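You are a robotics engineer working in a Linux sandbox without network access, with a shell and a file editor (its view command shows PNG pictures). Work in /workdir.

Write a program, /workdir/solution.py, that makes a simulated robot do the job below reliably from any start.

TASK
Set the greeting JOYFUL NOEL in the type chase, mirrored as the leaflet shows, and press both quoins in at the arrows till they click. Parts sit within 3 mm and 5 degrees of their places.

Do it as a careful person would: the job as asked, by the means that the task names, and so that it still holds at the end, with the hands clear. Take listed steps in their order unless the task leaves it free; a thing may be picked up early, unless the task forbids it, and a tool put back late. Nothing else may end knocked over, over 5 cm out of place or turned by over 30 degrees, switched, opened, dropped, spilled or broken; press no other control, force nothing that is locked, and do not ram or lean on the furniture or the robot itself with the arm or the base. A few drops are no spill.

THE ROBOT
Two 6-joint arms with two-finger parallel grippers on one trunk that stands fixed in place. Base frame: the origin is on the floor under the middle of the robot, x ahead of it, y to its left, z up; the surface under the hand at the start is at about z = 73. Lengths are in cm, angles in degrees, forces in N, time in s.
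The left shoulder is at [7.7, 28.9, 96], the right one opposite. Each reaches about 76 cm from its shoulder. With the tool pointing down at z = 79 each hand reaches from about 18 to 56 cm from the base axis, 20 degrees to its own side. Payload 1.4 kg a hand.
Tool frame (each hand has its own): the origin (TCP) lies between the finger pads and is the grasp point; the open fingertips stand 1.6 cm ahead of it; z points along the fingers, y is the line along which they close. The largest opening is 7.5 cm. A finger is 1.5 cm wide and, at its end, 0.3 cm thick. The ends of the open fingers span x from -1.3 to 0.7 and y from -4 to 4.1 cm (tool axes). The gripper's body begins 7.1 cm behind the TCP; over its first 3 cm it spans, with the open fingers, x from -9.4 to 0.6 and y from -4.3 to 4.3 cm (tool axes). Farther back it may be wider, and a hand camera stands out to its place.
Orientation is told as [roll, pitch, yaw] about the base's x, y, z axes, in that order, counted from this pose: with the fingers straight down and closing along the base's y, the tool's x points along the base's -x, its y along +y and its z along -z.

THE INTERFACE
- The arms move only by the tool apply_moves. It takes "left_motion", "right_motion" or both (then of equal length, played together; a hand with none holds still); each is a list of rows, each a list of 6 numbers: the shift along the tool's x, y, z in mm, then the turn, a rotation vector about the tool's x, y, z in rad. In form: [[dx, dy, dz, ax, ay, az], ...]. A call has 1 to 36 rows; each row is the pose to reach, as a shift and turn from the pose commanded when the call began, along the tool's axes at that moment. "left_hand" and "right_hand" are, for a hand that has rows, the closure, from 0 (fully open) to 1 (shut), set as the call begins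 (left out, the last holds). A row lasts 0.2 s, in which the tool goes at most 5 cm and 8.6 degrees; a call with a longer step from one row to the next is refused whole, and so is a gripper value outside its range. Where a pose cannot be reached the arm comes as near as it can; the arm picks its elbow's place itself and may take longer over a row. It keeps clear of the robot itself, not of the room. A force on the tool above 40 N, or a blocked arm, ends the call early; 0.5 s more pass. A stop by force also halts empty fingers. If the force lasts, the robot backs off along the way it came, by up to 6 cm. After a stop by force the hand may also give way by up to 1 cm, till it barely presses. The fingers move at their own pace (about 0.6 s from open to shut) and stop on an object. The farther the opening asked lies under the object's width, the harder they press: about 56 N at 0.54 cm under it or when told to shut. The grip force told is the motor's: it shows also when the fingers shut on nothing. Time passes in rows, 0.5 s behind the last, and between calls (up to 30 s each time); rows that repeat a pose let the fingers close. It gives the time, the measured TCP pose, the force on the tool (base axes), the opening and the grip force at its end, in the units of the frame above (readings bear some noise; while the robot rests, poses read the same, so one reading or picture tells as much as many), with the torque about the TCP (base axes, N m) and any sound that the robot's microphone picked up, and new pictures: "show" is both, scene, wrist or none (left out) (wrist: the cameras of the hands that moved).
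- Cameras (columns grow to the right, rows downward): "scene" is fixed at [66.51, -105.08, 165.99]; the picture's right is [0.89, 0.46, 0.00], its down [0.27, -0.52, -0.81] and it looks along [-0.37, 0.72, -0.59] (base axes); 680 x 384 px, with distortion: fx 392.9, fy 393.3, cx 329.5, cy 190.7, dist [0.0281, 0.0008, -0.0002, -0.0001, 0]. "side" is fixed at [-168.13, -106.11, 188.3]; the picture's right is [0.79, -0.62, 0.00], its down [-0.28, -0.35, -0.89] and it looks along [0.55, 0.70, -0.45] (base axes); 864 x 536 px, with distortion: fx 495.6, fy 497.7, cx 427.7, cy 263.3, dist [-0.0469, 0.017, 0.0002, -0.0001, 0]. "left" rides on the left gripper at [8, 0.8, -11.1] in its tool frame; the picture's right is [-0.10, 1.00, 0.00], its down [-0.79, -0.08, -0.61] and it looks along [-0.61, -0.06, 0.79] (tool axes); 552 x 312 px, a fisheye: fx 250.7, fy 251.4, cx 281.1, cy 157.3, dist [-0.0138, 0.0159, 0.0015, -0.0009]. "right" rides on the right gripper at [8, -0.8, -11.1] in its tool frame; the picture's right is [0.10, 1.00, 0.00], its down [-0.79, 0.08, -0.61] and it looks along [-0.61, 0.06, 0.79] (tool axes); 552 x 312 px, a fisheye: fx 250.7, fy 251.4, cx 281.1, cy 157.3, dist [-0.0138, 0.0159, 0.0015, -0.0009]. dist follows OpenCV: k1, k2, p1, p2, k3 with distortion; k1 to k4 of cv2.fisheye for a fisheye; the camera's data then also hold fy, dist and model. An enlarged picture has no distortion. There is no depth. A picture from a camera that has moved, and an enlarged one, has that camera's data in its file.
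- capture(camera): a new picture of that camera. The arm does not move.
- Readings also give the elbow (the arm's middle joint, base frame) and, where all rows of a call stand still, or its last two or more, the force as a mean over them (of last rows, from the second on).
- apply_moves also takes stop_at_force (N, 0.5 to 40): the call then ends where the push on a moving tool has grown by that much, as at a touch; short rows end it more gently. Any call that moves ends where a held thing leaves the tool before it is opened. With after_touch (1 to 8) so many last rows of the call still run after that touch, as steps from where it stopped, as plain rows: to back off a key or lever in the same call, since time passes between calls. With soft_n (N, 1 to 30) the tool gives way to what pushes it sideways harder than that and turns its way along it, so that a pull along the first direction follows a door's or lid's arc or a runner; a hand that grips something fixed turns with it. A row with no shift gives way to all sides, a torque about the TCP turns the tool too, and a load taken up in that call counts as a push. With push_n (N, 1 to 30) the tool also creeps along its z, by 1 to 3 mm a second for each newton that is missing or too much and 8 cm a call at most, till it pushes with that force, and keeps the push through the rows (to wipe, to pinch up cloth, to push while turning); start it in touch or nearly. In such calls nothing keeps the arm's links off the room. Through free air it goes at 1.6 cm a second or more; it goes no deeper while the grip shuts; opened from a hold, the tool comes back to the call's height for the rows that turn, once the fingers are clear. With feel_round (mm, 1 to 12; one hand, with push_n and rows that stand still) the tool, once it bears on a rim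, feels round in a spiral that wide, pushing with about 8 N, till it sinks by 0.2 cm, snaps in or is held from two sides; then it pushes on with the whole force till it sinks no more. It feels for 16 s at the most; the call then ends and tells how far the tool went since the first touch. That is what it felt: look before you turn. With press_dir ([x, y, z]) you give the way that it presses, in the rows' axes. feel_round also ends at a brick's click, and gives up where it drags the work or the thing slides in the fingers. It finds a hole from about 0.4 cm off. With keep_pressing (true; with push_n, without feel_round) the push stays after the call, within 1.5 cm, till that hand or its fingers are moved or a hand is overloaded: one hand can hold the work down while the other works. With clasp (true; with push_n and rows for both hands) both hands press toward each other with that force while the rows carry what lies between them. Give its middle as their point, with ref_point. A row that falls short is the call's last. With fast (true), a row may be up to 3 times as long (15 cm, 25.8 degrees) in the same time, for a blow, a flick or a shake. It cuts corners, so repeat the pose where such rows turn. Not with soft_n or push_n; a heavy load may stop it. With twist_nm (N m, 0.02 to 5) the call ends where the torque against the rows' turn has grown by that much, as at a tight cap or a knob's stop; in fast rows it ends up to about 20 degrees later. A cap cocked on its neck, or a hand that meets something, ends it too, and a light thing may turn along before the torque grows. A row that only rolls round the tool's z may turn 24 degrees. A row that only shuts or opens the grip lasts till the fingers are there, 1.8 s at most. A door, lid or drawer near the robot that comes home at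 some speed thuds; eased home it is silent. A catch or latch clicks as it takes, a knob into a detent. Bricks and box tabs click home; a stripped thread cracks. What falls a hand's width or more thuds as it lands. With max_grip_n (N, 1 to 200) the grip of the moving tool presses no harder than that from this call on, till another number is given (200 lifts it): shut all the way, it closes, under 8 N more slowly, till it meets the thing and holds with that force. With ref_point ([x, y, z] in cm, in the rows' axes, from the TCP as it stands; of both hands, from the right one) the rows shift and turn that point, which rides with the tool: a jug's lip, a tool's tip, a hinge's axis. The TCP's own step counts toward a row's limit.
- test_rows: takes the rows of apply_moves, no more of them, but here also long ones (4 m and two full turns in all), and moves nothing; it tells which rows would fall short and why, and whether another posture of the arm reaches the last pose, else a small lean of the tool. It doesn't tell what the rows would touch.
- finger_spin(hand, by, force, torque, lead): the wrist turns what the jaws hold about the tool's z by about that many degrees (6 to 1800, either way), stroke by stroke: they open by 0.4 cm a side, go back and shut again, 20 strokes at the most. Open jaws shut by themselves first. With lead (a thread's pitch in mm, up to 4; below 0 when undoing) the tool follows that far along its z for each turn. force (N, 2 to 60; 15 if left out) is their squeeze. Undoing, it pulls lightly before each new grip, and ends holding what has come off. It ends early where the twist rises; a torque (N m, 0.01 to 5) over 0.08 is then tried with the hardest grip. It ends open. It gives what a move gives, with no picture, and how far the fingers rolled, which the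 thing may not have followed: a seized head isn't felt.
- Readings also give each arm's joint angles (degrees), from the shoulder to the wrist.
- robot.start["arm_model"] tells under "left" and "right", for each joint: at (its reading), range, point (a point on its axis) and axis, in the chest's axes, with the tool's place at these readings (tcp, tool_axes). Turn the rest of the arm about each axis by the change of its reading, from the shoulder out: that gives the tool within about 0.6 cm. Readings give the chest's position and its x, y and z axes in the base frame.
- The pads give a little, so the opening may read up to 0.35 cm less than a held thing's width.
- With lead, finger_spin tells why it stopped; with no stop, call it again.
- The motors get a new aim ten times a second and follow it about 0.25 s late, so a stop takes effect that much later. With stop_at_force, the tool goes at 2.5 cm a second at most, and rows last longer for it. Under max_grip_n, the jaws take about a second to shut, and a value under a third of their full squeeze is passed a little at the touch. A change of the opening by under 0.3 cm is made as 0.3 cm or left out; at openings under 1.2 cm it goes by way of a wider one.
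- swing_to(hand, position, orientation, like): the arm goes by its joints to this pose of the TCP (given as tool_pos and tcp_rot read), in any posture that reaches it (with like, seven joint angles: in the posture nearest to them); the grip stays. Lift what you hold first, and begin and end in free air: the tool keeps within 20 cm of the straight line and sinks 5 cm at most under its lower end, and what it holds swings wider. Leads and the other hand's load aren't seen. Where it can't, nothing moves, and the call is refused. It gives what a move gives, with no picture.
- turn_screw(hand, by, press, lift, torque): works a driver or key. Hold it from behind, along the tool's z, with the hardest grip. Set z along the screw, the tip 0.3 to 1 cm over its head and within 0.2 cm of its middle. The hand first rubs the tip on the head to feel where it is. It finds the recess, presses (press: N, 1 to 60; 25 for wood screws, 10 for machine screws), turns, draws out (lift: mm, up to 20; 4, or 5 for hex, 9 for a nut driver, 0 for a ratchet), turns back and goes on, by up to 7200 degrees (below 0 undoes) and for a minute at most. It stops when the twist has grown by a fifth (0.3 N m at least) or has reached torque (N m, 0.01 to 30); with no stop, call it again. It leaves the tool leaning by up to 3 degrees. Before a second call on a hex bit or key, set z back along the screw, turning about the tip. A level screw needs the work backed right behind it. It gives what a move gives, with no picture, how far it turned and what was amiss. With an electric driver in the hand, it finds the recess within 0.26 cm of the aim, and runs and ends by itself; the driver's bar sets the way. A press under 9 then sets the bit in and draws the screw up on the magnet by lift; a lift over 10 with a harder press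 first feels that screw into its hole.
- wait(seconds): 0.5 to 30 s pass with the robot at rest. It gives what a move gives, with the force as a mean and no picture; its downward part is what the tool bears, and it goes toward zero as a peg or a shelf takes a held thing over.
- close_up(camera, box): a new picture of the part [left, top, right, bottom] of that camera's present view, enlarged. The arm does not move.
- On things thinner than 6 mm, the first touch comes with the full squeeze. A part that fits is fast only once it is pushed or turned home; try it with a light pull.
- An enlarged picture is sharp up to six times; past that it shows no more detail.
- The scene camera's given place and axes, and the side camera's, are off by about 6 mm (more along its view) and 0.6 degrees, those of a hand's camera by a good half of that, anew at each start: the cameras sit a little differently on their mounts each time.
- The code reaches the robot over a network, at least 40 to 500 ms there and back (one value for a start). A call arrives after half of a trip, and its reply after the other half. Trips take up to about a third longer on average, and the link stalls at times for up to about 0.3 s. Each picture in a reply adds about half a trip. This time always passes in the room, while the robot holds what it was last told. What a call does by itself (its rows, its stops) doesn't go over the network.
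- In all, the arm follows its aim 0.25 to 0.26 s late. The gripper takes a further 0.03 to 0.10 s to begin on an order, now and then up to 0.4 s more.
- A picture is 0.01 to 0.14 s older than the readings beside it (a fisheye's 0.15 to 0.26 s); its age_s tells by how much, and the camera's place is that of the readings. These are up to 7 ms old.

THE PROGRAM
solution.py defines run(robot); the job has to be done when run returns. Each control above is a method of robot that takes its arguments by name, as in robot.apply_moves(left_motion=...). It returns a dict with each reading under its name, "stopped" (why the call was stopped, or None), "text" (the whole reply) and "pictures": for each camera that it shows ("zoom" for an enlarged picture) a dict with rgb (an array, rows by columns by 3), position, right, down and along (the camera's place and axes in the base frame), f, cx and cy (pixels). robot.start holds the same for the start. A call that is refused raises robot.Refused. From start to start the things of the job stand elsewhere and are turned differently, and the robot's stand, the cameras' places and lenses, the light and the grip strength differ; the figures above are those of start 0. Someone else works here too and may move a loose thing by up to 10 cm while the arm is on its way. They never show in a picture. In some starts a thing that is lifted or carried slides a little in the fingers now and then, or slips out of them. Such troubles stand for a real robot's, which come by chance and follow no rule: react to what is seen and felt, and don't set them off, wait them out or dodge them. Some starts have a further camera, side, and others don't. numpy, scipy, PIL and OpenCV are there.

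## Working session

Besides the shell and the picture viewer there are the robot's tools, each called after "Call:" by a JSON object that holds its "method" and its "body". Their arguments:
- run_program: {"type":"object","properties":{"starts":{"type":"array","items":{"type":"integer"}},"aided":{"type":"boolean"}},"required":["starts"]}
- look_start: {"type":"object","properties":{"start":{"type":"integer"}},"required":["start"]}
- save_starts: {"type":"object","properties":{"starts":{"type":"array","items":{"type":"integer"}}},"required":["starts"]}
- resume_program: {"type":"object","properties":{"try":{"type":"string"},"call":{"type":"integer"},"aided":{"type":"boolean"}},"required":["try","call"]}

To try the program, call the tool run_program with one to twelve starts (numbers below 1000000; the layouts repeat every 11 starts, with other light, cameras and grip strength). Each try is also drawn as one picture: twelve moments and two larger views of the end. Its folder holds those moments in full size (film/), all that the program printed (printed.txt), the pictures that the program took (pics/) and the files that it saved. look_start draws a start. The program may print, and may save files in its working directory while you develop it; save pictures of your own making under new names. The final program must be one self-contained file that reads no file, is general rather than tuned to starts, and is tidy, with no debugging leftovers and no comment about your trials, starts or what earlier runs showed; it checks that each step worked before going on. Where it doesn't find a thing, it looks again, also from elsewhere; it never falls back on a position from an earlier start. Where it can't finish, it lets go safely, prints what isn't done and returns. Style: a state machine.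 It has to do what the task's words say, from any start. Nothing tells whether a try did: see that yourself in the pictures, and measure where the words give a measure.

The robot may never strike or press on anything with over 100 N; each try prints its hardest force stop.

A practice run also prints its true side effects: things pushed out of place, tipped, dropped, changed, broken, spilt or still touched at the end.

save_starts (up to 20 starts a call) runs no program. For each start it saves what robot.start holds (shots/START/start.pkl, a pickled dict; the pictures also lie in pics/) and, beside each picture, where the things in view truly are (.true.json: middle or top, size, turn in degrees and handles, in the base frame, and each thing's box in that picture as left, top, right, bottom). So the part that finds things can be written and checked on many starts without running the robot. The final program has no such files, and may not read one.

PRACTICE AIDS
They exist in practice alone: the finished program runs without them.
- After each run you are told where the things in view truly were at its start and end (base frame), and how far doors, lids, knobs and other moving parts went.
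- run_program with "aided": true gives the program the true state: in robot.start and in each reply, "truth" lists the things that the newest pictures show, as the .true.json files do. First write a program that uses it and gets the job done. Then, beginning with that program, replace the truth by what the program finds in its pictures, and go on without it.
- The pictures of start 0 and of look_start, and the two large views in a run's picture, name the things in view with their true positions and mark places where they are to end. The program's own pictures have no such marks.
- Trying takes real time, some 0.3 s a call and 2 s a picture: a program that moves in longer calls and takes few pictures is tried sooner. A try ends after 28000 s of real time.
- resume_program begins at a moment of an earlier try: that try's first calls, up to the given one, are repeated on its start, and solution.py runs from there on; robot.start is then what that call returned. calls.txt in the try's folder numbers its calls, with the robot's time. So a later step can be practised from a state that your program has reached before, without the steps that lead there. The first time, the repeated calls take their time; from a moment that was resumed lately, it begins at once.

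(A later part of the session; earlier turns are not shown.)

```bash
cd /workdir; cat src/c_vision.py
```

```text
# -------------------------------------------------------------------------------------- vision

INK_LEVEL, BRASS_LEVEL, GOOD_FIT = 0.17, 0.42, 0.45
LEVEL_DOUBT, LOOSE_DOUBT = (2, 2, 0.1, 0.01, 0.01, 0.3), (2, 2, 0.3, 0.2, 0.2, 0.3)
HELD_DOUBT = (0.1, 0.02, 0.1, 0.005, 0.05, 0.005)
Body = namedtuple("Body", "solid pose")
Marks = namedtuple("Marks", "points pixels normals inked outline in_view")
Fit = namedtuple("Fit", "shape pose score information in_view")


def hand_bodies(opening):
    """The gripper's solids in the TCP's frame."""
    return [Body(PALM, np.eye(4))] + [Body(solid, shift(0, side * opening / 2, 0))
                                      for side in (1, -1) for solid in FINGER_SOLIDS[side]]


def moved(T, bodies):
    return [Body(body.solid, T @ body.pose) for body in bodies]


class View:
    """An enlarged picture of a hand camera, with the camera's pose and the hand in its frame."""

    def __init__(self, picture, eye, hand):
        self.eye, self.hand = eye, hand
        self.focal, self.centre = picture["f"], np.array([picture["cx"], picture["cy"]])
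        self.colour = cv2.GaussianBlur(picture["rgb"].astype(np.float32), (0, 0), 1.0)
        self.size = np.array(self.colour.shape[1::-1])
        red, green, blue = cv2.split(self.colour)
        self.grey = (red + green + blue) / 3
        self.ink = (red - 2 * green + blue) / (self.grey + 10)
        self.brass = np.log((green + 4) ** 2 / ((blue + 4) * (red + 4)))

    def pixels(self, points):
        seen = (points - self.eye[:3, 3]) @ self.eye[:3, :3]
        return seen[..., :2] / np.maximum(seen[..., 2:], 1e-3) * self.focal + self.centre

    def point_at(self, pixels, height):
        """Where the rays through the pixels come down to that height."""
        flat = (np.asarray(pixels, float) - self.centre) / self.focal
        ray = flat @ self.eye[:3, :2].T + self.eye[:3, 2]
        reach = (height - self.eye[Z, 3]) / np.minimum(ray[..., Z], -0.05)
        return self.eye[:3, 3] + ray * np.expand_dims(reach, -1)

    def inside(self, pixels, border=4):
        return ((pixels > border) & (pixels < self.size - 1 - border)).all(-1)

    def shows(self, points, bodies=()):
        """Which of the points are in the picture and behind neither the hand nor these bodies."""
        shown = self.inside(self.pixels(points))
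        for grow, group in ((0.15, moved(self.eye, self.hand)), (-0.02, bodies)):
            for solid, pose in group:
                local = inv(pose)
                shown[shown] = ~solid.hides(carry(local, self.eye[:3, 3]),
                                            carry(local, points[shown]), grow)
        return shown


def sample(channel, pixels):
    where = np.asarray(pixels, np.float32)
    values = cv2.remap(channel, where.reshape(-1, where.shape[-2], 2), None, cv2.INTER_LINEAR,
                       borderMode=cv2.BORDER_REPLICATE)
    return values.reshape(where.shape[:-1] + channel.shape[2:])


def edge_marks(view, shape, pose, bodies, spacing=5):
    """Evenly spaced points on the shape's edges that should show, with their outward normals."""
    a, b, face, other_face = np.moveaxis(shape.edges, 1, 0)
    to_eye = carry(inv(pose), view.eye[:3, 3]) - (a + b) / 2
    front, other_front = (to_eye * face).sum(1) > 0, (to_eye * other_face).sum(1) > 0
    length = np.linalg.norm(np.cross(b - a, to_eye), axis=1) / (to_eye ** 2).sum(1) * view.focal
    count = np.where(np.where(shape.inked, front, front | other_front),
                     np.minimum(length / spacing + 0.6, 200), 0).astype(int)
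    edge = np.repeat(np.arange(len(count)), count)
    along = (np.arange(len(edge)) - np.repeat(np.cumsum(count) - count, count) + 0.5) / count[edge]
    points = a[edge] + (b - a)[edge] * along[:, None]
    own = [Body(solid, pose) for solid in shape.solids] if len(shape.solids) > 1 else []
    shown = view.shows(carry(pose, points), own + list(bodies))
    edge, points = edge[shown], points[shown]
    pixels = view.pixels(carry(pose, points))
    tangent = unit(view.pixels(carry(pose, points + 0.01 * unit(b - a)[edge])) - pixels)
    normals = tangent[:, ::-1] * (-1, 1)
    outward = view.pixels(carry(pose, points + 0.01 * unit(face + other_face)[edge])) - pixels
    normals *= np.where((normals * outward).sum(1) < 0, -1, 1)[:, None]
    return Marks(points, pixels, normals, shape.inked[edge], (front != other_front)[edge],
                 shown.sum() / max(len(shown), 1))


def find_edges(view, marks, radius, dark):
    """The offsets and contrasts of the three clearest edges across each mark."""
    steps = np.arange(-radius - 1, radius + 2.0)
    across = marks.pixels[:, None] + marks.normals[:, None] * steps[:, None]
    tangent = (marks.normals[:, ::-1] * (1, -1))[:, None]
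    profile = sum(sample(view.colour, across + k * tangent) for k in (-1.5, 0, 1.5)) / 3
    change = (profile[:, 2:] - profile[:, :-2]) / 2
    slope = np.linalg.norm(change, axis=2)
    slope[marks.inked] = np.maximum(change[marks.inked] @ (-1, 2, -1), 0)
    if dark:
        slope[change.sum(2) < 0] = 0
    peaks = np.zeros_like(slope)
    middle = slope[:, 1:-1]
    peaks[:, 1:-1] = middle * ((middle >= slope[:, :-2]) & (middle > slope[:, 2:]))
    best = np.clip(np.argsort(-peaks, axis=1)[:, :3], 1, slope.shape[1] - 2)
    before, peak, after = (np.take_along_axis(slope, best + k, 1) for k in (-1, 0, 1))
    fraction = np.clip((before - after) / (2 * (before - 2 * peak + after) - 1e-9), -0.5, 0.5)
    contrast = np.take_along_axis(peaks / (profile[:, 1:-1].mean(2) + 20), best, 1)
    return steps[1:-1][best] + fraction, contrast


def edge_jacobian(view, pose, marks):
    """How far each mark moves along its normal for a step of the shape in its own frame."""
    T = inv(view.eye) @ pose
    seen = carry(T, marks.points)
    depth = seen[:, 2:]
    inward = -(marks.normals * seen[:, :2] / depth).sum(1)
    gradient = (np.c_[marks.normals, inward] * view.focal / depth) @ T[:3, :3]
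    return np.c_[gradient, np.cross(marks.points, gradient)]


def fit_pose(view, shape, guess, radii, bodies=(), doubt=(2, 2, 2, 0.4, 0.4, 0.4), dark=False):
    """Draws a shape onto the picture's edges, looking less far from it at each pass. The doubt
    is how far the guess may be off, along and about the work frame's axes."""
    axes = adjoint(frame(guess[:3, :3]))
    prior, pose = axes.T @ stiffness_of(doubt) @ axes, guess
    for radius in radii:
        marks = edge_marks(view, shape, pose, bodies)
        if len(marks.points) < 12:
            return Fit(shape, pose, 0.0, np.zeros((6, 6)), 0.0)
        offsets, contrast = find_edges(view, marks, radius, dark)
        clear = np.minimum(contrast, 0.3 if dark else 0.06) * (contrast > 0.01)
        for k in range(4):
            gone = ((view.pixels(carry(pose, marks.points)) - marks.pixels) * marks.normals).sum(1)
            misses = offsets - gone[:, None]
            nearness = 1 / (1 + (misses / max(radius / 1.5 / (1 + k), 0.8)) ** 2)
            pick = (np.arange(len(misses)), (clear * nearness ** (0.25 if dark else 1)).argmax(1))
            weight = np.minimum(clear[pick] / 0.04, 1) * nearness[pick] ** 2
            weight *= np.where(marks.outline, 1, 0.5)
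            J = edge_jacobian(view, pose, marks)
            information = J.T @ (J * weight[:, None])
            pull = J.T @ (weight * misses[pick]) - prior @ to_step(inv(guess) @ pose)
            pose = pose @ from_step(np.linalg.solve(information + prior, pull))
    matched = (np.abs(misses[pick]) < 1) & (clear[pick] > 0)
    score = np.prod([matched[kind].mean() for kind in (marks.inked, ~marks.inked) if kind.any()])
    return Fit(shape, pose, score, information, marks.in_view)


def faces(view, pose):
    """Whether a part's printing face is turned to the camera."""
    return (unit(view.eye[:3, 3] - pose[..., :3, 3]) * pose[..., :3, Z]).sum(-1) > 0.27


def exposure(view, shape, pose, bodies):
    """The share of a part's ink, or of its brass, that should show."""
    if shape.printed and not faces(view, pose):
        return 0.0
    return view.shows(carry(pose, shape.ink_spots if shape.printed else shape.corners), bodies).mean()


def colour_match(view, shape, pose, bodies):
    """How well ink or brass lies where the shape has it and only there, from 0 to 1. Of a block
    that is seen from behind, it is how well its outline parts two colours."""
    if shape.printed and not faces(view, pose):
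        marks = edge_marks(view, shape, pose, bodies)
        if marks.outline.sum() < 8:
            return 0.0
        within, without = [sample(view.colour, (marks.pixels + k * marks.normals)[marks.outline]) + 10
                           for k in (-3, 3)]
        return (np.linalg.norm(np.log(within / without), axis=1) > 0.12).mean()
    if shape.printed:
        channel, level = view.ink, INK_LEVEL
        spots = [carry(pose, s) for s in (shape.ink_spots, shape.bare_spots)]
        within, without = [view.pixels(s[view.shows(s, bodies)]) for s in spots]
    else:
        channel, level = view.brass, BRASS_LEVEL
        marks = edge_marks(view, shape, pose, bodies)
        within, without = [(marks.pixels + k * marks.normals)[marks.outline] for k in (-3, 3)]
    if min(len(within), len(without)) < 8:
        return 0.0
    within, without = sample(channel, within), sample(channel, without)
    level = np.clip((np.median(within) + np.median(without)) / 2, 0.3 * level, level)
    return max((within > level).mean() - (without > level).mean(), 0)


def scale_at(view, pose):
    """Pixels to the centimetre."""
    return view.focal / np.linalg.norm(pose[:3, 3] - view.eye[:3, 3])


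def search_radii(view, pose, reach):
    radius = reach * scale_at(view, pose)
    return np.geomspace(max(radius, 4), 3, 3 if radius < 8 else 5).round().astype(int)


def fit_part(view, shape, guess, bodies=(), reach=0.4, doubt=LOOSE_DOUBT):
    """Fits a part that is within about that reach of the guess, and scores edges and colour."""
    fit = fit_pose(view, shape, guess, search_radii(view, guess, reach), bodies, doubt)
    return fit._replace(score=fit.score * colour_match(view, shape, fit.pose, bodies))


def track(view, shape, guess, bodies=(), doubt=LOOSE_DOUBT):
    """Fits a part that is within about a centimetre of the guess."""
    best = fit_part(view, shape, guess, bodies, 0.3, doubt)
    for offset in grid((0, -0.6, 0.6), (0, -0.6, 0.6), (0,)):
        if best.score < 0.7:
            start = view.eye @ shift(offset) @ inv(view.eye) @ guess
            fit = fit_part(view, shape, start, bodies, 0.6, doubt)
            best = max(best, fit, key=lambda f: f.score)
    return best


def held_evidence(view, shape, pose):
    """Centimetres of edge that the picture shows where the pose has them, less those that it
    lacks and those that it shows across the part's plain faces."""
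    marks, scale = edge_marks(view, shape, pose, ()), scale_at(view, pose)
    if len(marks.points) < 12:
        return -np.inf
    tolerance = max(1, 0.035 * scale)
    offsets, contrast = find_edges(view, marks._replace(inked=marks.inked & False), int(3 * tolerance), False)
    support = (np.minimum(contrast / 0.025, 1) / (1 + (offsets / tolerance) ** 4)).max(1)
    worth = np.where(marks.inked, 0.6 * (support - 0.4), np.where(marks.outline, support - 0.5, support - 0.3))
    plain, solid = np.zeros(view.grey.shape, np.uint8), shape.solids[0]
    eye = carry(inv(pose), view.eye[:3, 3])
    for normal, offset in zip(solid.normals, solid.offsets):
        if normal @ eye > offset and not (shape.printed and normal[Z] > 0.9):
            face = carry(pose, solid.corners[np.abs(solid.corners @ normal - offset) < 1e-3])
            corners = cv2.convexHull(np.int32(view.pixels(face).round()))
            cv2.fillConvexPoly(plain, corners, 1)
            cv2.polylines(plain, [corners], True, 0, int(5 * tolerance))
    stray = np.argwhere(view.edges * plain)[:, ::-1]
    rays = np.c_[(stray - view.centre) / view.focal, np.ones(len(stray))] * view.focal / scale
    return (5 * worth.sum() - view.shows(carry(view.eye, 1.1 * rays)).sum()) / scale


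def fit_held(view, shape, seat):
    """Fits the part between the fingers, where it may have slid or swung from its seat. The
    view's eye and the poses are in the TCP's frame."""
    def attempt(guess):
        fit = fit_pose(view, shape, guess, search_radii(view, guess, 0.25), (), HELD_DOUBT)
        length, angle = distance(seat, fit.pose)
        return fit._replace(score=held_evidence(view, shape, fit.pose) - 2 * min(length / 0.5 + angle / 0.2, 1.5))

    smooth = cv2.GaussianBlur(15 * np.sqrt(view.colour + 20), (0, 0), 1.5)
    view.edges = cv2.Canny(np.uint8(smooth), 10, 18, L2gradient=True) > 0
    steps = grid((0, -0.5, 0.5), (0, -0.5, 0.5), np.array((0, -1, 1, -2, 2)) * 0.4 / shape.half[Y])
    best = max((attempt(shift(x, 0, z) @ turn(Y, swing) @ seat) for x, z, swing in steps), key=lambda fit: fit.score)
    ray = unit(best.pose[:3, 3] - view.eye[:3, 3])
    return max((attempt(shift(k * ray) @ best.pose) for k in (0, -0.2, 0.2, -0.45, 0.45)), key=lambda fit: fit.score)


def ground_height(points):
    over_slab = (np.abs(points[..., :2] - SLAB.middle[:2]) < SLAB.half[:2]).all(-1)
    return np.where(over_slab, 0.0, TABLE_TOP)


def lowest_point(shape, poses):
    return carry(poses, shape.corners)[..., Z].min(-1)


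def attitudes(rests, yaw_step=10):
    """A thing on each of these faces in every direction, level or leaning."""
    leans = [np.eye(4)] + [turn(Z, a) @ turn(X, 21 * DEG) @ turn(Z, -a)
                           for a in np.arange(0, 360, 60) * DEG]
    yaws = turn(Z, np.arange(0, 360, yaw_step) * DEG)
    return np.concatenate([lean @ yaws @ rest for lean in leans for rest in rests])


UPRIGHT, ON_SIDES, ON_ENDS = np.eye(4), turn(Y, [90 * DEG, -90 * DEG]), turn(X, [90 * DEG, -90 * DEG])
BLOCK_ATTITUDES = attitudes([UPRIGHT, *ON_SIDES, *ON_ENDS])
QUOIN_ATTITUDES = attitudes([UPRIGHT, ON_SIDES[0], ON_ENDS[0], turn(Y, np.pi)])


def seated(view, shape, poses, anchor, pixel):
    """The attitudes, each set on the ground with the shape's anchor point on the pixel's ray."""
    ground = np.where(lean_of(poses) < DEG, ground_height(view.point_at(pixel, 1.2)), TABLE_TOP)
    arm = carry(poses, anchor)
    height = ground - lowest_point(shape, poses) + arm[:, Z]
    return shift(view.point_at(pixel, height) - arm) @ poses


def distinct_best(poses, scores, count):
    """The best poses, leaving out those that are turned nearly like a better one."""
    chosen, scores = [], scores.copy()
    while len(chosen) < count and scores.max(initial=-np.inf) > -np.inf:
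        chosen.append(poses[scores.argmax()])
        alike = (poses[:, :3, :3] * chosen[-1][:3, :3]).sum((1, 2)) > 1 + 2 * np.cos(25 * DEG)
        scores[alike] = -np.inf
    return chosen


def lean_of(pose):
    """How far a thing is from lying level on one of its faces."""
    return np.arccos(np.clip(np.abs(pose[..., Z, :3]).max(-1), 0, 1))


def shortlist(poses, scores, count):
    """The best level and the best leaning poses among those that score nearly best."""
    level, near = lean_of(poses) < DEG, scores > scores.max(initial=-np.inf) - 0.3
    return [pose for kind in (level & near, ~level & near)
            for pose in distinct_best(poses[kind], scores[kind], count)]


def ink_scores(view, shape, poses, every):
    within, without = [sample(view.ink, view.pixels(carry(poses, spots[::every]))) / INK_LEVEL - 0.5
                       for spots in (shape.ink_spots, shape.bare_spots)]
    return within.clip(0, 1).mean(1) - without.clip(0, 1).mean(1)


def letter_guesses(view, blob):
    ranked = []
    for shape in LETTERS.values():
        poses = seated(view, shape, BLOCK_ATTITUDES, shape.ink_middle, blob.mean(0))
        to_eye = view.eye[:3, 3] - carry(poses, shape.ink_middle)
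        facing = (to_eye * poses[:, :3, Z]).sum(1)
        area = shape.ink_area * facing * view.focal ** 2 / (-to_eye @ view.eye[:3, Z]) ** 3
        misfit = np.abs(np.log(np.maximum(area, 1) / len(blob)))
        keep = (facing > 0.22 * np.linalg.norm(to_eye, axis=1)) & (misfit < 0.6)
        if keep.any():
            scores = ink_scores(view, shape, poses[keep], 2) - 0.3 * misfit[keep]
            ranked.append((scores.max(), shape, shortlist(poses[keep], scores, 2)))
    ranked.sort(key=lambda entry: -entry[0])
    return [(shape, pose @ turn(Z, spin))
            for score, shape, poses in ranked[:3] if score > max(0.3, ranked[0][0] - 0.15)
            for pose in poses for spin in np.arange(0, 360, 72 if shape.name == "star" else 360) * DEG]


def rule_guesses(view, blob):
    points = view.point_at(blob, 2.0)[:, :2]
    points -= points.mean(0)
    way = np.linalg.eigh(points.T @ points)[1][:, 1]
    if np.ptp(points @ way) < 6:
        return []
    yaws = np.arctan2(-way[X], way[Y]) + np.array([-1.5, 0, 1.5]) * DEG
    yaw, slope, roll = grid(yaws, np.array([0, -5, 5]) * DEG, np.array([0, -25, 25, -90, 90]) * DEG).T
    choice = turn(Z, yaw) @ turn(X, slope) @ turn(Y, roll)
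    poses = np.concatenate([seated(view, RULE, choice, RULE.ink_middle + (0, y, 0), blob.mean(0))
                            for y in np.arange(-6, 6.1, 0.25)])
    poses = poses[faces(view, poses)]
    return [(RULE, pose) for pose in shortlist(poses, ink_scores(view, RULE, poses, 1), 2)
            ] if len(poses) else []


def quoin_guesses(view, blob):
    """Poses in which the quoin's outline would reach as far to every side as the patch does."""
    angles = np.arange(0, 360, 15) * DEG
    ways = np.array([np.cos(angles), np.sin(angles)])
    poses = seated(view, QUOIN, QUOIN_ATTITUDES, np.zeros(3), blob.mean(0))
    misfit = (view.pixels(carry(poses, QUOIN.corners)) @ ways).max(1) - (blob @ ways).max(0)
    offset = misfit @ ways.T * 2 / len(angles)
    scores = -6 * np.abs(misfit - offset @ ways).mean(1) / np.sqrt(len(blob))
    middles = view.point_at(view.pixels(poses[:, :3, 3]) - offset, poses[:, Z, 3])
    poses = frame(poses[:, :3, :3], middles)
    return [(QUOIN, pose) for pose in shortlist(poses, scores, 7) if scores.max() > -0.6]


def blobs(view, mask, least):
    """Each patch of the mask on the bench that has at least that many square cm: where it lies,
    its pixels, and whether all of it shows."""
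    count, labels, stats, middles = cv2.connectedComponentsWithStats(np.uint8(mask))
    for label in np.flatnonzero(stats[1:, cv2.CC_STAT_AREA] > 60) + 1:
        point = view.point_at(middles[label], 2.0)
        scale = view.focal / np.linalg.norm(point - view.eye[:3, 3])
        on_bench = (np.abs(point - TABLE.middle) < TABLE.half)[:2].all()
        if on_bench and scale > 8 and least < stats[label, cv2.CC_STAT_AREA] / scale ** 2 < 60:
            pixels = np.argwhere(labels == label)[:, ::-1].astype(float)
            rim = cv2.convexHull(np.float32(pixels))[:, 0]
            rim = view.point_at(rim + 3 * unit(rim - middles[label]), 2.0)
            if view.shows(point[None], [Body(LEAFLET, LEAFLET_POSE)])[0]:
                yield point, pixels, view.shows(rim).all()


def credit(fit):
    """A fit's score, where a level part is believed sooner than a leaning one."""
    return fit.score * (1 if lean_of(fit.pose) < 6 * DEG else 0.93)


def best_fit(view, guesses, bodies=()):
    """The best of the guesses' fits; a middling one is tried again tilted to every side."""
    fits = [fit_part(view, shape, pose, bodies, doubt=LEVEL_DOUBT if lean_of(pose) < DEG else LOOSE_DOUBT)
            for shape, pose in guesses]
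    leaders = {fit.shape: fit for fit in sorted(fits, key=credit)}
    for fit in leaders.values():
        fits.append(fit_part(view, fit.shape, fit.pose, bodies, 0.25))
    if 0.12 < max(fit.score for fit in fits) < 0.8:
        for fit in leaders.values():
            pivot = shift(fit.shape.ink_middle if fit.shape.printed else np.zeros(3))
            tilts = [turn(axis, angle * DEG) for axis in (X, Y) for angle in (-24, -12, 12, 24)]
            fits += [fit_part(view, fit.shape, fit.pose @ pivot @ tilt @ inv(pivot), bodies, 0.3)
                     for tilt in tilts[4 * (fit.shape is RULE):]]
    return max(fits, key=credit)


def find_parts(view, wanted=lambda point: True):
    """The best fit for every patch of ink or brass that lies at a wanted place."""
    choices = [rule_guesses(view, blob) or whole and letter_guesses(view, blob)
               for point, blob, whole in blobs(view, view.ink > INK_LEVEL, 0.5) if wanted(point)]
    choices += [whole and quoin_guesses(view, blob)
                for point, blob, whole in blobs(view, view.brass > BRASS_LEVEL, 2.5) if wanted(point)]
    fits = [best_fit(view, guesses) for guesses in choices if guesses]
    return [fit for fit in fits if fit.score > GOOD_FIT and exposure(view, fit.shape, fit.pose, ()) > 0]


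def fit_chase(view, guess, bodies=(), radii=(9, 6, 4, 3)):
    return fit_pose(view, CHASE, guess, radii, bodies, doubt=(3, 3, 3, 0.2, 0.2, 0.2))


def catch_chase(view, guess, bodies=(), spread=6 * DEG):
    """Fits the chase in a view whose camera may be turned by the spread from where it is thought."""
    marks = edge_marks(view, CHASE_BLOCK, guess, bodies, spacing=10)
    if marks.outline.sum() < 20:
        return Fit(CHASE, guess, 0.0, np.zeros((6, 6)), 0.0)
    points, normals = carry(guess, marks.points[marks.outline]), marks.normals[marks.outline]
    angles = np.linspace(-spread, spread, 19)
    turns = view.eye @ frame(Rotation.from_rotvec(grid(angles, angles, angles[::3])).as_matrix())
    turns = turns @ inv(view.eye)
    pixels = view.pixels(carry(turns, points))
    light = cv2.GaussianBlur(np.log(view.grey + 8), (0, 0), 2)
    step = sample(light, pixels + 7 * normals) - sample(light, pixels - 7 * normals)
    guess = turns[np.clip(step, -0.3, 0.8).sum(1).argmax()] @ guess
    rough = fit_pose(view, CHASE_BLOCK, guess, (18, 12, 8, 5), bodies, (1, 1, 1, 0.05, 0.05, 0.05), True)
    return max((fit_chase(view, pose, bodies) for pose in (rough.pose, guess)), key=lambda f: f.score)


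def arrows_show(view, chase):
    middles = carry(chase, np.c_[np.mean(ARROWS, axis=1), [CHASE_TOP] * 2])
    beside = carry(chase, np.c_[np.mean(ARROWS, axis=1) * (0.5, 1), [CHASE_TOP] * 2])
    blue = view.colour[..., 2] + 4
    warmth = np.log((view.colour[..., 0] + 4) / blue)
    return (sample(warmth, view.pixels(middles)) - sample(warmth, view.pixels(beside))).max() > 0.4


def search_chase(view):
    """Looks for a dark frame of the chase's size anywhere on the bench; None if there is none."""
    cell, light = 0.5, np.log(view.grey + 8)
    xs, ys = np.arange(-40, 30, cell), np.arange(-50, 50, cell)
    plane = np.stack(np.meshgrid(xs, ys, [CHASE_TOP / 2], indexing="ij"), -1)[:, :, 0]
    shown = view.shows(plane.reshape(-1, 3)).reshape(plane.shape[:2])
    if not shown.any():
        return None
    plan = sample(light, view.pixels(plane))
    plan = np.float32(np.clip(plan - np.median(plan[shown]), -0.8, 0.1) + 0.35) * shown
    inner, outer = [cv2.boxFilter(plan, -1, tuple(np.int32(2 * half[::-1] / cell) | 1), normalize=False)
                    for half in (CHASE_HALF, CHASE_HALF + 2.5)]
    likeness, fits = outer - 2 * inner, []
    for _ in range(3):
        i, j = np.unravel_index(likeness.argmax(), likeness.shape)
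        likeness[np.hypot(*np.moveaxis(plane[..., :2] - (xs[i], ys[j]), -1, 0)) < 5] = -np.inf
        fits += [catch_chase(view, shift(xs[i], ys[j], 0) @ turn(Z, yaw * DEG)) for yaw in (0, -10, 10)]
    best = max(fits, key=lambda fit: fit.score * min(fit.in_view, 0.5))
    return best if best.score > 0.55 and arrows_show(view, best.pose) else None


def fingertip(view, tip, root):
    """The pixel at which the dark finger that runs from root to about tip ends."""
    (u, v), root = tip.astype(int), tuple(root.clip(0, view.size - 1).astype(int)[::-1])
    behind = np.quantile(view.grey[max(v - 90, 0):max(v - 55, 1), max(u - 50, 0):u + 50], 0.1)
    labels = cv2.connectedComponents(np.uint8(view.grey < (behind + view.grey[root]) / 2))[1]
    finger = np.argwhere(labels == labels[root])[:, ::-1]
    top = finger[np.abs(finger[:, 0] - u) < 80, 1].min(initial=v + 90)
    end = finger[(np.abs(finger[:, 0] - u) < 80) & (finger[:, 1] <= top + 3), 0]
    return (end.mean() if len(end) else 0.0), top - 0.5


def locate_camera(view, opening):
    """The camera's true pose on the hand, from a view whose eye is in the TCP's frame; None
    where the fingertips don't show clearly."""
    tips = np.array([(FINGER_BACK, side * (opening / 2 + 0.18), TIP[Z]) for side in (1, -1)])
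    roots = tips + [(0, 0.3, -3.5), (0, -0.3, -3.5)] - (0.6, 0, 0)
    found = [fingertip(view, *pixels) for pixels in zip(view.pixels(tips), view.pixels(roots))]
    doubt, step = np.r_[[0.5] * 3, [0.4 * DEG] * 3], np.zeros(6)

    def misses(step):
        return (view.pixels(carry(view.eye @ inv(view.eye @ from_step(step)), tips)) - found).ravel()

    for _ in range(3):
        J = np.array([(misses(step + 1e-4 * e) - misses(step)) / 1e-4 for e in np.eye(6)]).T
        step -= np.linalg.solve(J.T @ J + stiffness_of(doubt), J.T @ misses(step) + step / doubt ** 2)
    plausible = np.abs(misses(step)).max() < 2 and np.abs(step / doubt).max() < 3.5
    return view.eye @ from_step(step) if plausible else None
```

```bash
cd /workdir; cat src/d_arm.py src/b_shapes.py
```

```text
# ---------------------------------------------------------------------------------------- arms

WIDE_BOX = [141, 0, 421, 240]
FISHEYE_SIZE = np.array([552, 312])
Sight = namedtuple("Sight", "q tcp information")


class ArmModel:
    """Where an arm truly is for its read joint angles, learnt from its camera's views of the
    chase: the place of its base, small errors in each link, its sag and its encoders' gains."""

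    LINK_DOUBT = np.array([[0.2] * 3 + [4 * DEG if k == axis else 0.5 * DEG for k in (X, Y, Z)]
                           for axis in AXES])
    DOUBT = np.r_[30, 30, 1.5, 0.5 * DEG, 0.5 * DEG, 20 * DEG, LINK_DOUBT.ravel(), [2 * DEG] * 4, [0.01] * 6]

    def __init__(self, base):
        self.base, self.errors, self.sights = base, np.zeros(len(self.DOUBT)), []

    def pose(self, q, errors=None):
        errors = self.errors if errors is None else errors
        links = from_step(errors[..., :42].reshape(-1, 6)).reshape(errors.shape[:-1] + (7, 4, 4))
        slopes = np.cumsum(q[..., 1:4], -1) - (0, FOREARM_BEND, 0)
        loads = np.cumsum((np.sin(slopes) * (0.8, 0.47, 0.08))[..., ::-1], -1)[..., ::-1]
        q = q + errors[..., 46:] * (q - (JOINT_LOW + JOINT_HIGH) / 2)
        q[..., 1:4] += errors[..., 42:45] * loads
        q[..., 4] += errors[..., 45] * 0.06 * np.sin(q[..., 4])
        T = self.base @ links[..., 0, :, :]
        for k, axis in enumerate(AXES):
            T = T @ turn(axis, q[..., k]) @ (links[..., k + 1, :, :] @ LINKS[k])
        return T

    def root(self):
        return self.base @ from_step(self.errors[:6])

    def joints(self, T, rounds=4):
        """The read joint angles at which the TCP truly has the pose(s)."""
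        nominal = inv(self.root()) @ T
        for _ in range(rounds):
            q = inverse(nominal)
            nominal = forward(q) @ inv(self.pose(q)) @ T
        return inverse(nominal)

    def learn(self, q, tcp, information):
        """Takes in a TCP pose that was measured against the chase."""
        spread = 30 * np.linalg.inv(information + 1e-3 * np.eye(6)) + np.diag([0.02] * 3 + [1e-3] * 3) ** 2
        self.sights.append(Sight(q, tcp, np.linalg.inv(spread)))
        qs, tcps, weights = map(np.array, zip(*self.sights))
        nudges = np.r_[np.zeros((1, len(self.DOUBT))), 1e-5 * np.eye(len(self.DOUBT))]
        for tolerance in (1e6, 1e3, 100, 30, 30):
            seen = self.pose(qs[:, None], self.errors + nudges) @ inv(tcps)[:, None]
            steps = to_step(seen.reshape(-1, 4, 4)).reshape(len(qs), -1, 6)
            misses, J = steps[:, 0], (steps[:, 1:] - steps[:, :1]) / 1e-5
            misfit = np.einsum("ni,nij,nj->n", misses, weights, misses)
            trust = 1 / (1 + misfit / tolerance) ** 2 if len(qs) > 3 else np.ones(len(qs))
            pulls = J @ weights * trust[:, None, None]
            self.errors = self.errors - np.linalg.solve(
                np.einsum("nai,nbi->ab", pulls, J) + stiffness_of(self.DOUBT),
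                np.einsum("nai,ni->a", pulls, misses) + self.errors / self.DOUBT ** 2)


class Interrupted(Exception):
    """The robot ended a motion early."""


def camera_pose(picture):
    axes = np.array([picture[key] for key in ("right", "down", "along")]).T
    return frame(Rotation.from_matrix(axes).as_matrix(), picture["position"])


class Arm:
    """One arm with its gripper and camera. Its joints trail their aim by friction, so q is what
    they read and aim is what they were told."""

    def __init__(self, robot, name, work):
        self.robot, self.name, self.side = robot, name, 1 if name == "left" else -1
        self.shoulder = shift(robot.start["chest position"]) @ shift(6, 30 * self.side, 0)
        self.model = ArmModel(inv(work) @ self.shoulder)
        self.clicks = 0
        self.read(robot.start)
        self.aim, self.droop, self.shunned = self.q, np.zeros(6), []
        self.lens = robot.start["pictures"][name]
        self.read_mount = inv(self.shoulder @ forward(self.q)) @ camera_pose(self.lens)
        self.mount = self.read_mount

    @property
    def tcp(self):
        return self.model.pose(self.q)

    def read(self, reply):
        turned = Rotation.from_euler("xyz", reply[self.name + "_tcp_rot"], degrees=True)
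        tcp = inv(self.shoulder) @ frame(turned.as_matrix(), reply[self.name + "_tool_pos"]) @ DOWNWARD
        q = inverse(tcp)
        q[1:4] = np.array(reply[self.name + "_joint angles"])[[1, 3, 4]] * DEG
        self.q, self.opening = blend(q, 0.04 * DEG, tcp), reply[self.name + "_grip_width"]
        self.reply = reply
        self.listen(reply)

    def listen(self, reply):
        heard = [line for line in reply.get("text", "").splitlines() if line.startswith("heard")]
        self.clicks += any(sound in line for line in heard for sound in ("snap", "click"))

    def anchor(self, rise=0.0):
        """Gives the arm an absolute aim at, or just above, where it is."""
        aim = inverse(shift(0, 0, rise) @ forward(self.q))
        tcp = self.shoulder @ forward(aim) @ inv(DOWNWARD)
        angles = Rotation.from_matrix(tcp[:3, :3]).as_euler("xyz", degrees=True)
        try:
            self.read(self.robot.swing_to(hand=self.name, position=tcp[:3, 3].tolist(),
                                          orientation=angles.tolist()))
            self.aim = aim
        except self.robot.Refused:
            self.aim = self.q

    def send(self, aims, opening=None, **options):
        """Plays the joint aims as rows, one each 0.2 s."""
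        if opening is not None:
            options[self.name + "_hand"] = float(np.clip(1 - opening / MAX_OPENING, 0, 1))
        for first in range(0, len(aims), 36):
            part = np.clip(aims[first:first + 36], JOINT_LOW - 1.5 * DEG, JOINT_HIGH + 2.5 * DEG)
            rows = to_step(inv(forward(self.aim)) @ forward(part)) * (10, 10, 10, 1, 1, 1)
            self.read(self.robot.apply_moves(**{self.name + "_motion": rows.tolist()}, **options))
            self.aim = part[-1]
            if self.reply["stopped"] or "out of reach" in self.reply["text"]:
                reason = self.reply["stopped"] or "out of reach"
                self.anchor()
                raise Interrupted(reason)

    def aims_along(self, waypoints, pace):
        """Aims that take the joints through the waypoints, leading each by its friction."""
        aims, q, aim = [], self.q, self.aim
        for goal in waypoints:
            lead = np.where(np.abs(goal - q) > 0.03 * DEG, np.sign(goal - q) * JOINT_FRICTION,
                            np.clip(aim - q - self.droop, -JOINT_FRICTION, JOINT_FRICTION))
            line = forward(np.linspace(aim, goal + lead + self.droop, 9))
            length, angle = distance(line[:-1], line[1:])
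            count = int(8 * max(length.max() / pace, angle.max() / min(5 * pace, 7.5) / DEG)) + 1
            aims += list(np.linspace(aim, goal + lead + self.droop, count + 1)[1:])
            q, aim = goal, aims[-1]
        return aims

    def move(self, waypoints, pace=4.0, opening=None, pause=1):
        aims = self.aims_along(waypoints, pace)
        self.send(aims + aims[-1:] * pause, opening)

    def slide(self, *poses, opening=None, pace=1.0):
        self.move(self.line(*poses), pace, opening)

    def line(self, *poses):
        """Waypoints on straight lines from the TCP through the poses."""
        start, points = self.tcp, []
        for goal in poses:
            step = to_step(inv(start) @ goal)
            count = int(np.linalg.norm(step[:3]) / 1.5) + 1
            points += [start @ from_step(step * k / count) for k in range(1, count + 1)]
            start = goal
        qs = self.model.joints(np.array(points))
        if joint_room(qs).min() < -8 * DEG:
            raise Interrupted("out of reach")
        return list(qs)

    def settle(self, goal, tolerance=0.25, opening=None):
        """Goes to the pose through free air, making up for the joints' droop if it falls short."""
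        for _ in range(4):
            waypoints = self.line(goal)
            self.move(waypoints, 1.0, opening)
            if np.linalg.norm((self.tcp - goal)[:3, 3] * (1, 1, 0.7)) < tolerance:
                break
            self.droop = np.clip(self.droop + 0.4 * (waypoints[-1] - self.q), -1.5 * DEG, 1.5 * DEG)

    def grip(self, opening):
        self.send([self.aim] * (2 + int(abs(opening - self.opening) / 2)), opening)

    def pushing(self, q, force):
        """The aim at which the TCP, held at q, pushes with that force (work frame, N)."""
        wrench = np.r_[np.asarray(force, float) @ self.model.pose(q)[:3, :3] / 100, 0, 0, 0]
        torque = wrench @ tool_jacobian(q)
        return q + torque / JOINT_SPRING + np.clip(torque / JOINT_SPRING, -JOINT_FRICTION, JOINT_FRICTION)

    def box_around(self, point, half):
        """The part of the camera's view, that many pixels to each side of a point in the TCP's frame."""
        seen = carry(inv(self.mount), point)
        angle = np.arctan2(np.hypot(*seen[:2]), seen[Z])
        middle = unit(seen[:2]) * angle * self.lens["f"] + (self.lens["cx"], self.lens["cy"])
        middle = np.clip(middle, half, FISHEYE_SIZE - half)
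        return [int(v) for v in np.r_[middle - half, middle + half]]

    def picture(self, box):
        """An enlarged picture. Pictures are older than the readings, so the arm first has to rest."""
        for _ in range(4):
            before = self.q
            self.read(self.robot.wait(seconds=0.5))
            if distance(forward(before), forward(self.q))[0] < 0.3:
                break
        reply = self.robot.close_up(camera=self.name, box=box)
        picture = reply["pictures"]["zoom"]
        self.listen(reply)
        self.q = blend(self.q, 0.1 * DEG, inv(self.shoulder) @ camera_pose(picture) @ inv(self.read_mount))
        return picture

    def look(self, box=WIDE_BOX):
        picture = self.picture(box)
        return View(picture, self.tcp @ self.mount, moved(inv(self.mount), hand_bodies(self.opening)))

    def learn(self, view, chase):
        """Improves the arm's model by a fit of the chase in the newest view, and the view by it."""
        self.model.learn(self.q, inv(chase.pose) @ view.eye @ inv(self.mount), chase.information)
        view.eye = self.tcp @ self.mount

# -------------------------------------------------------------------------------------- shapes


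class Solid:
    """A convex body. Each edge holds its two ends and the normals of its two faces."""

    def __init__(self, corners):
        self.corners = np.array(corners, float)
        hull = ConvexHull(self.corners)
        planes = hull.equations
        distinct = np.unique(planes.round(4) + 0.0, axis=0, return_index=True)[1]
        self.normals, self.offsets = planes[distinct, :3], -planes[distinct, 3]
        self.edges = np.array([
            [*self.corners[np.delete(hull.simplices[f], k)], planes[f, :3], planes[g, :3]]
            for f, around in enumerate(hull.neighbors) for k, g in enumerate(around)
            if g > f and planes[f, :3] @ planes[g, :3] < 0.9999])
        low, high = self.corners.min(0), self.corners.max(0)
        self.middle, self.half = (low + high) / 2, (high - low) / 2

    def hides(self, eye, points, grow):
        """Which of the points the body, grown on all sides, hides from the eye."""
        slope = (points - eye) @ self.normals.T
        reach = (self.offsets + grow - self.normals @ eye) / np.where(slope == 0, 1e-12, slope)
        enter = np.where(slope < 0, reach, 0).max(1, initial=0)
        return enter < np.where(slope >= 0, reach, 1).min(1, initial=1)


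def cuboid(xs, ys, zs):
    return Solid(grid(xs, ys, zs))


def prism(section, ys):
    """A section in x and z, drawn out along y."""
    return Solid([(x, y, z) for x, z in section for y in ys])


def tapered(*corners):
    """A body with a rectangular section at the height of each of these corners."""
    return Solid([corner * sides for corner in corners for sides in grid((1, -1), (1, -1), (1,))])


def outline_edges(outline, height):
    """Edges of a flat figure that lies to the left of its outline."""
    a = np.c_[outline, np.full(len(outline), height)]
    b = np.roll(a, -1, axis=0)
    return np.stack([a, b, np.tile(UP, (len(a), 1)), 1e-3 * unit(np.cross(b - a, UP)) - UP], 1)


def arc(y, radius, start, end):
    return [(radius * np.cos(a), y + radius * np.sin(a)) for a in np.linspace(start, end, 7) * DEG]


def letter_outlines():
    """The raised figures as they stand on the blocks, that is mirrored."""
    w, h, stroke = 0.98, 1.51, 0.53
    i, k, c = w - stroke, h - stroke, h - w
    stem_top = [(w, h), (-w, h), (-w, k), (i, k)]
    foot = [(i, -k), (-w, -k), (-w, -h), (w, -h)]
    half_n = [(w, -h), (w, h), (i, h), (-i, -0.3), (-i, h)]
    bowl, inner_bowl = arc(-c, w, 180, 360), arc(-c, i, 360, 180)

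    def crossbar(y):
        return [(i, y + stroke / 2), (-0.66, y + stroke / 2), (-0.66, y - stroke / 2),
                (i, y - stroke / 2)]

    return {
        "L": [[(w, h), (i, h)] + foot],
        "E": [stem_top + crossbar(0.0) + foot],
        "F": [stem_top + crossbar(0.095) + [(i, -h), (w, -h)]],
        "U": [bowl + [(w, h), (i, h)] + inner_bowl + [(-i, h), (-w, h)]],
        "J": [bowl + [(w, -0.27), (i, -0.27)] + inner_bowl + [(-i, h), (-w, h)]],
        "O": [bowl + arc(c, w, 0, 180), inner_bowl + arc(c, i, 180, 0)],
        "Y": [[(w, h), (0.43, h), (0, 0.61), (-0.43, h), (-w, h), (-0.265, -0.05), (-0.265, -h),
               (0.265, -h), (0.265, -0.05)]],
        "N": [half_n + [(-x, -y) for x, y in half_n]],
        "star": [[(r * np.cos(a), r * np.sin(a))
                  for r, a in zip([1.15, 0.53] * 5, np.arange(90, 450, 36) * DEG)]],
    }


def ornament_outline():
    """The rule's figure: a line through five diamonds."""
    line, diamond, side = 0.1, 0.45, []
    for y in np.arange(-2, 3) * 3.0:
        side += [(line, y - diamond + line), (diamond, y), (line, y + diamond - line)]
    side = [(line, -8.0)] + side + [(line, 8.0)]
    return [side + [(-x, -y) for x, y in side]]


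class Shape:
    """A kind of thing: its solids, its edges (inked ones marked) and its printed figure."""

    def __init__(self, name, solids, edges=None, outlines=(), two_way=False):
        self.name, self.solids, self.two_way = name, solids, two_way
        self.half = solids[0].half
        self.corners = solids[0].corners
        self.edges = solids[0].edges if edges is None else edges
        self.inked = np.zeros(len(self.edges), bool)
        self.printed = bool(outlines)
        if outlines:
            self.add_figure(outlines)
        self.hull = Solid(grid(*np.c_[-self.half, self.half + UP * RELIEF * self.printed]))

    def add_figure(self, outlines):
        top = self.half[2] + RELIEF
        figure = np.concatenate([outline_edges(o, top) for o in outlines])
        self.edges = np.concatenate([self.edges, figure])
        self.inked = np.r_[self.inked, np.ones(len(figure), bool)]
        spots = grid(*[np.linspace(-h, h, 2 * int(h / 0.2) + 1) for h in self.half[:2]])
        depth = np.array([[cv2.pointPolygonTest(np.float32(o), tuple(p), True) for p in spots]
                          for o in outlines])
        depth = np.minimum(depth[0], -depth[1]) if len(outlines) > 1 else depth[0]
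        spots = np.c_[spots, np.full(len(spots), top)]
        self.ink_spots, self.bare_spots = spots[depth > 0.07], spots[depth < -0.1]
        self.ink_middle = spots[depth > 0].mean(0)
        self.ink_area = sum(cv2.contourArea(np.float32(o), oriented=True) for o in outlines)


RELIEF = 0.3
BLOCK = tapered((1.2, 1.8, -1.0), (1.3, 1.9, -0.87), (1.3, 1.9, 1.0))
LETTERS = {name: Shape(name, [BLOCK], outlines=outlines, two_way=name in "ON")
           for name, outlines in letter_outlines().items()}
RULE = Shape("rule", [cuboid((-0.6, 0.6), (-8.6, 8.6), (-1, 1))], outlines=ornament_outline(),
             two_way=True)
QUOIN = Shape("quoin", [tapered((0.4, 1.72, -1.25), (0.8, 1.9, -0.45), (0.8, 1.9, 1.16), (0.72, 1.82, 1.25))],
              two_way=True)

CHASE_HALF, CHASE_TOP, CHASE_FLOOR = np.array([7.07, 10.3]), 1.6, 0.55
ROW_X, ROW_END = 3.66, 8.69
ARROWS = [[(x, -8.95), (x - 0.72, -10.05), (x + 0.72, -10.05)] for x in (ROW_X, -ROW_X)]


def chase_shape():
    def bar(a, b, length):
        low, high, bevel = min(a, b), max(a, b), 0.12
        section = [(x, z) for x in (low, high) for z in (CHASE_FLOOR, CHASE_TOP - bevel)]
        return prism(section + [(low + bevel, CHASE_TOP), (high - bevel, CHASE_TOP)],
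                     (-length, length))

    bars = []
    for side in (1, -1):
        end = bar(side * ROW_END, side * CHASE_HALF[Y], CHASE_HALF[X])
        bars += [Solid(end.corners[:, [Y, X, Z]]), bar(side * 5.61, side * CHASE_HALF[X], ROW_END),
                 bar(side * 0.64, side * 1.71, ROW_END)]
    edges = np.concatenate([b.edges for b in bars])
    edges = edges[(np.linalg.norm(edges[:, 0] - edges[:, 1], axis=1) > 5) & (edges[:, 0, Z] > 1)]
    arrows = [outline_edges(a, CHASE_TOP + 0.03) for a in ARROWS]
    return Shape("chase", bars, np.concatenate([edges] + arrows))


CHASE = chase_shape()
CHASE_BLOCK = Shape("chase", [cuboid(*np.outer(CHASE_HALF, (-1, 1)), (0.1, CHASE_TOP - 0.05))])
CHASE_BED = cuboid(*np.outer(CHASE_HALF, (-1, 1)), (0, CHASE_FLOOR))
CLEATS = [cuboid((-8.1, -7.1), (-2.6, 2.6), (0, 0.9)), cuboid((7.1, 8.1), (-2.6, 2.6), (0, 0.9)),
          cuboid((-2.6, 2.6), (-11.3, -10.3), (0, 0.9)), cuboid((-2.6, 2.6), (10.3, 11.3), (0, 0.9))]
TABLE_TOP = -0.9
SLAB = cuboid((-14.7, 41), (-32, 32), (TABLE_TOP, 0))
TABLE = cuboid((-42, 30), (-70, 70), (-10, TABLE_TOP))
LEAFLET = cuboid((0, 12), (-21, 21), (-6, 32))
LEAFLET_POSE = shift(15.2, 0, 0) @ turn(Y, 25 * DEG)

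Slot = namedtuple("Slot", "shape pose row place")


def forme():
    """The places of the parts, in the order in which the leaflet sets them."""
    def row(x, names):
        slots, y = [], ROW_END
        for place, shape in enumerate([LETTERS[n] for n in names] + [QUOIN]):
            middle = y - shape.half[X] if shape is not QUOIN else -ROW_END + shape.half[X] + 0.08
            pose = shift(x, middle, CHASE_FLOOR + shape.half[Z]) @ turn(Z, -90 * DEG)
            slots.append(Slot(shape, pose, "far" if x > 0 else "near", place))
            y -= 2 * shape.half[X]
        return slots

    rule = Slot(RULE, shift(0, 0, CHASE_FLOOR + RULE.half[Z]), "middle", 0)
    return row(ROW_X, "LUFYOJ") + [rule] + row(-ROW_X, ["star", *"LEON", "star"])


FORME = forme()

# The hand, in the TCP's frame. A finger's profile: z, the x of its slanted side, its thickness.
MAX_OPENING = 7.5
FINGER_BACK = 0.65
FINGER = np.array([(1.6, -0.55, 0.25), (-1.0, -3.1, 0.62), (-3.1, -5.1, 1.5), (-4.6, -8.7, 2.2),
                   (-7.1, -9.4, 2.2)])
TIP = np.array([0.05, 0.0, 1.6])
PALM = cuboid((-9.4, 0.8), (-4.5, 4.5), (-10, -6))
FINGER_SOLIDS = {side: [Solid([(x, side * y, z) for z, front, thick in FINGER[k:k + 2]
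                               for x in (FINGER_BACK, front) for y in (0, thick)])
                        for k in range(len(FINGER) - 1)] for side in (1, -1)}
HAND_BULK = [((x, y, z), 0.7) for x, z in ((9.1, -10.3), (10.4, -12.1), (7.2, -11.7)) for y in (-2.2, 0, 2.2)]
HAND_BULK += [((x, y, z), 0.7) for x in (-9.4, -6, -3, 0.7) for y in (-4.5, -2, 0, 2, 4.5) for z in (-7.1, -10)]
HAND_BULK += [((4, 0, -13), 2.5), ((-4.4, 0, -16.6), 5.0), ((-4.4, 0, -22), 5.0)]
```

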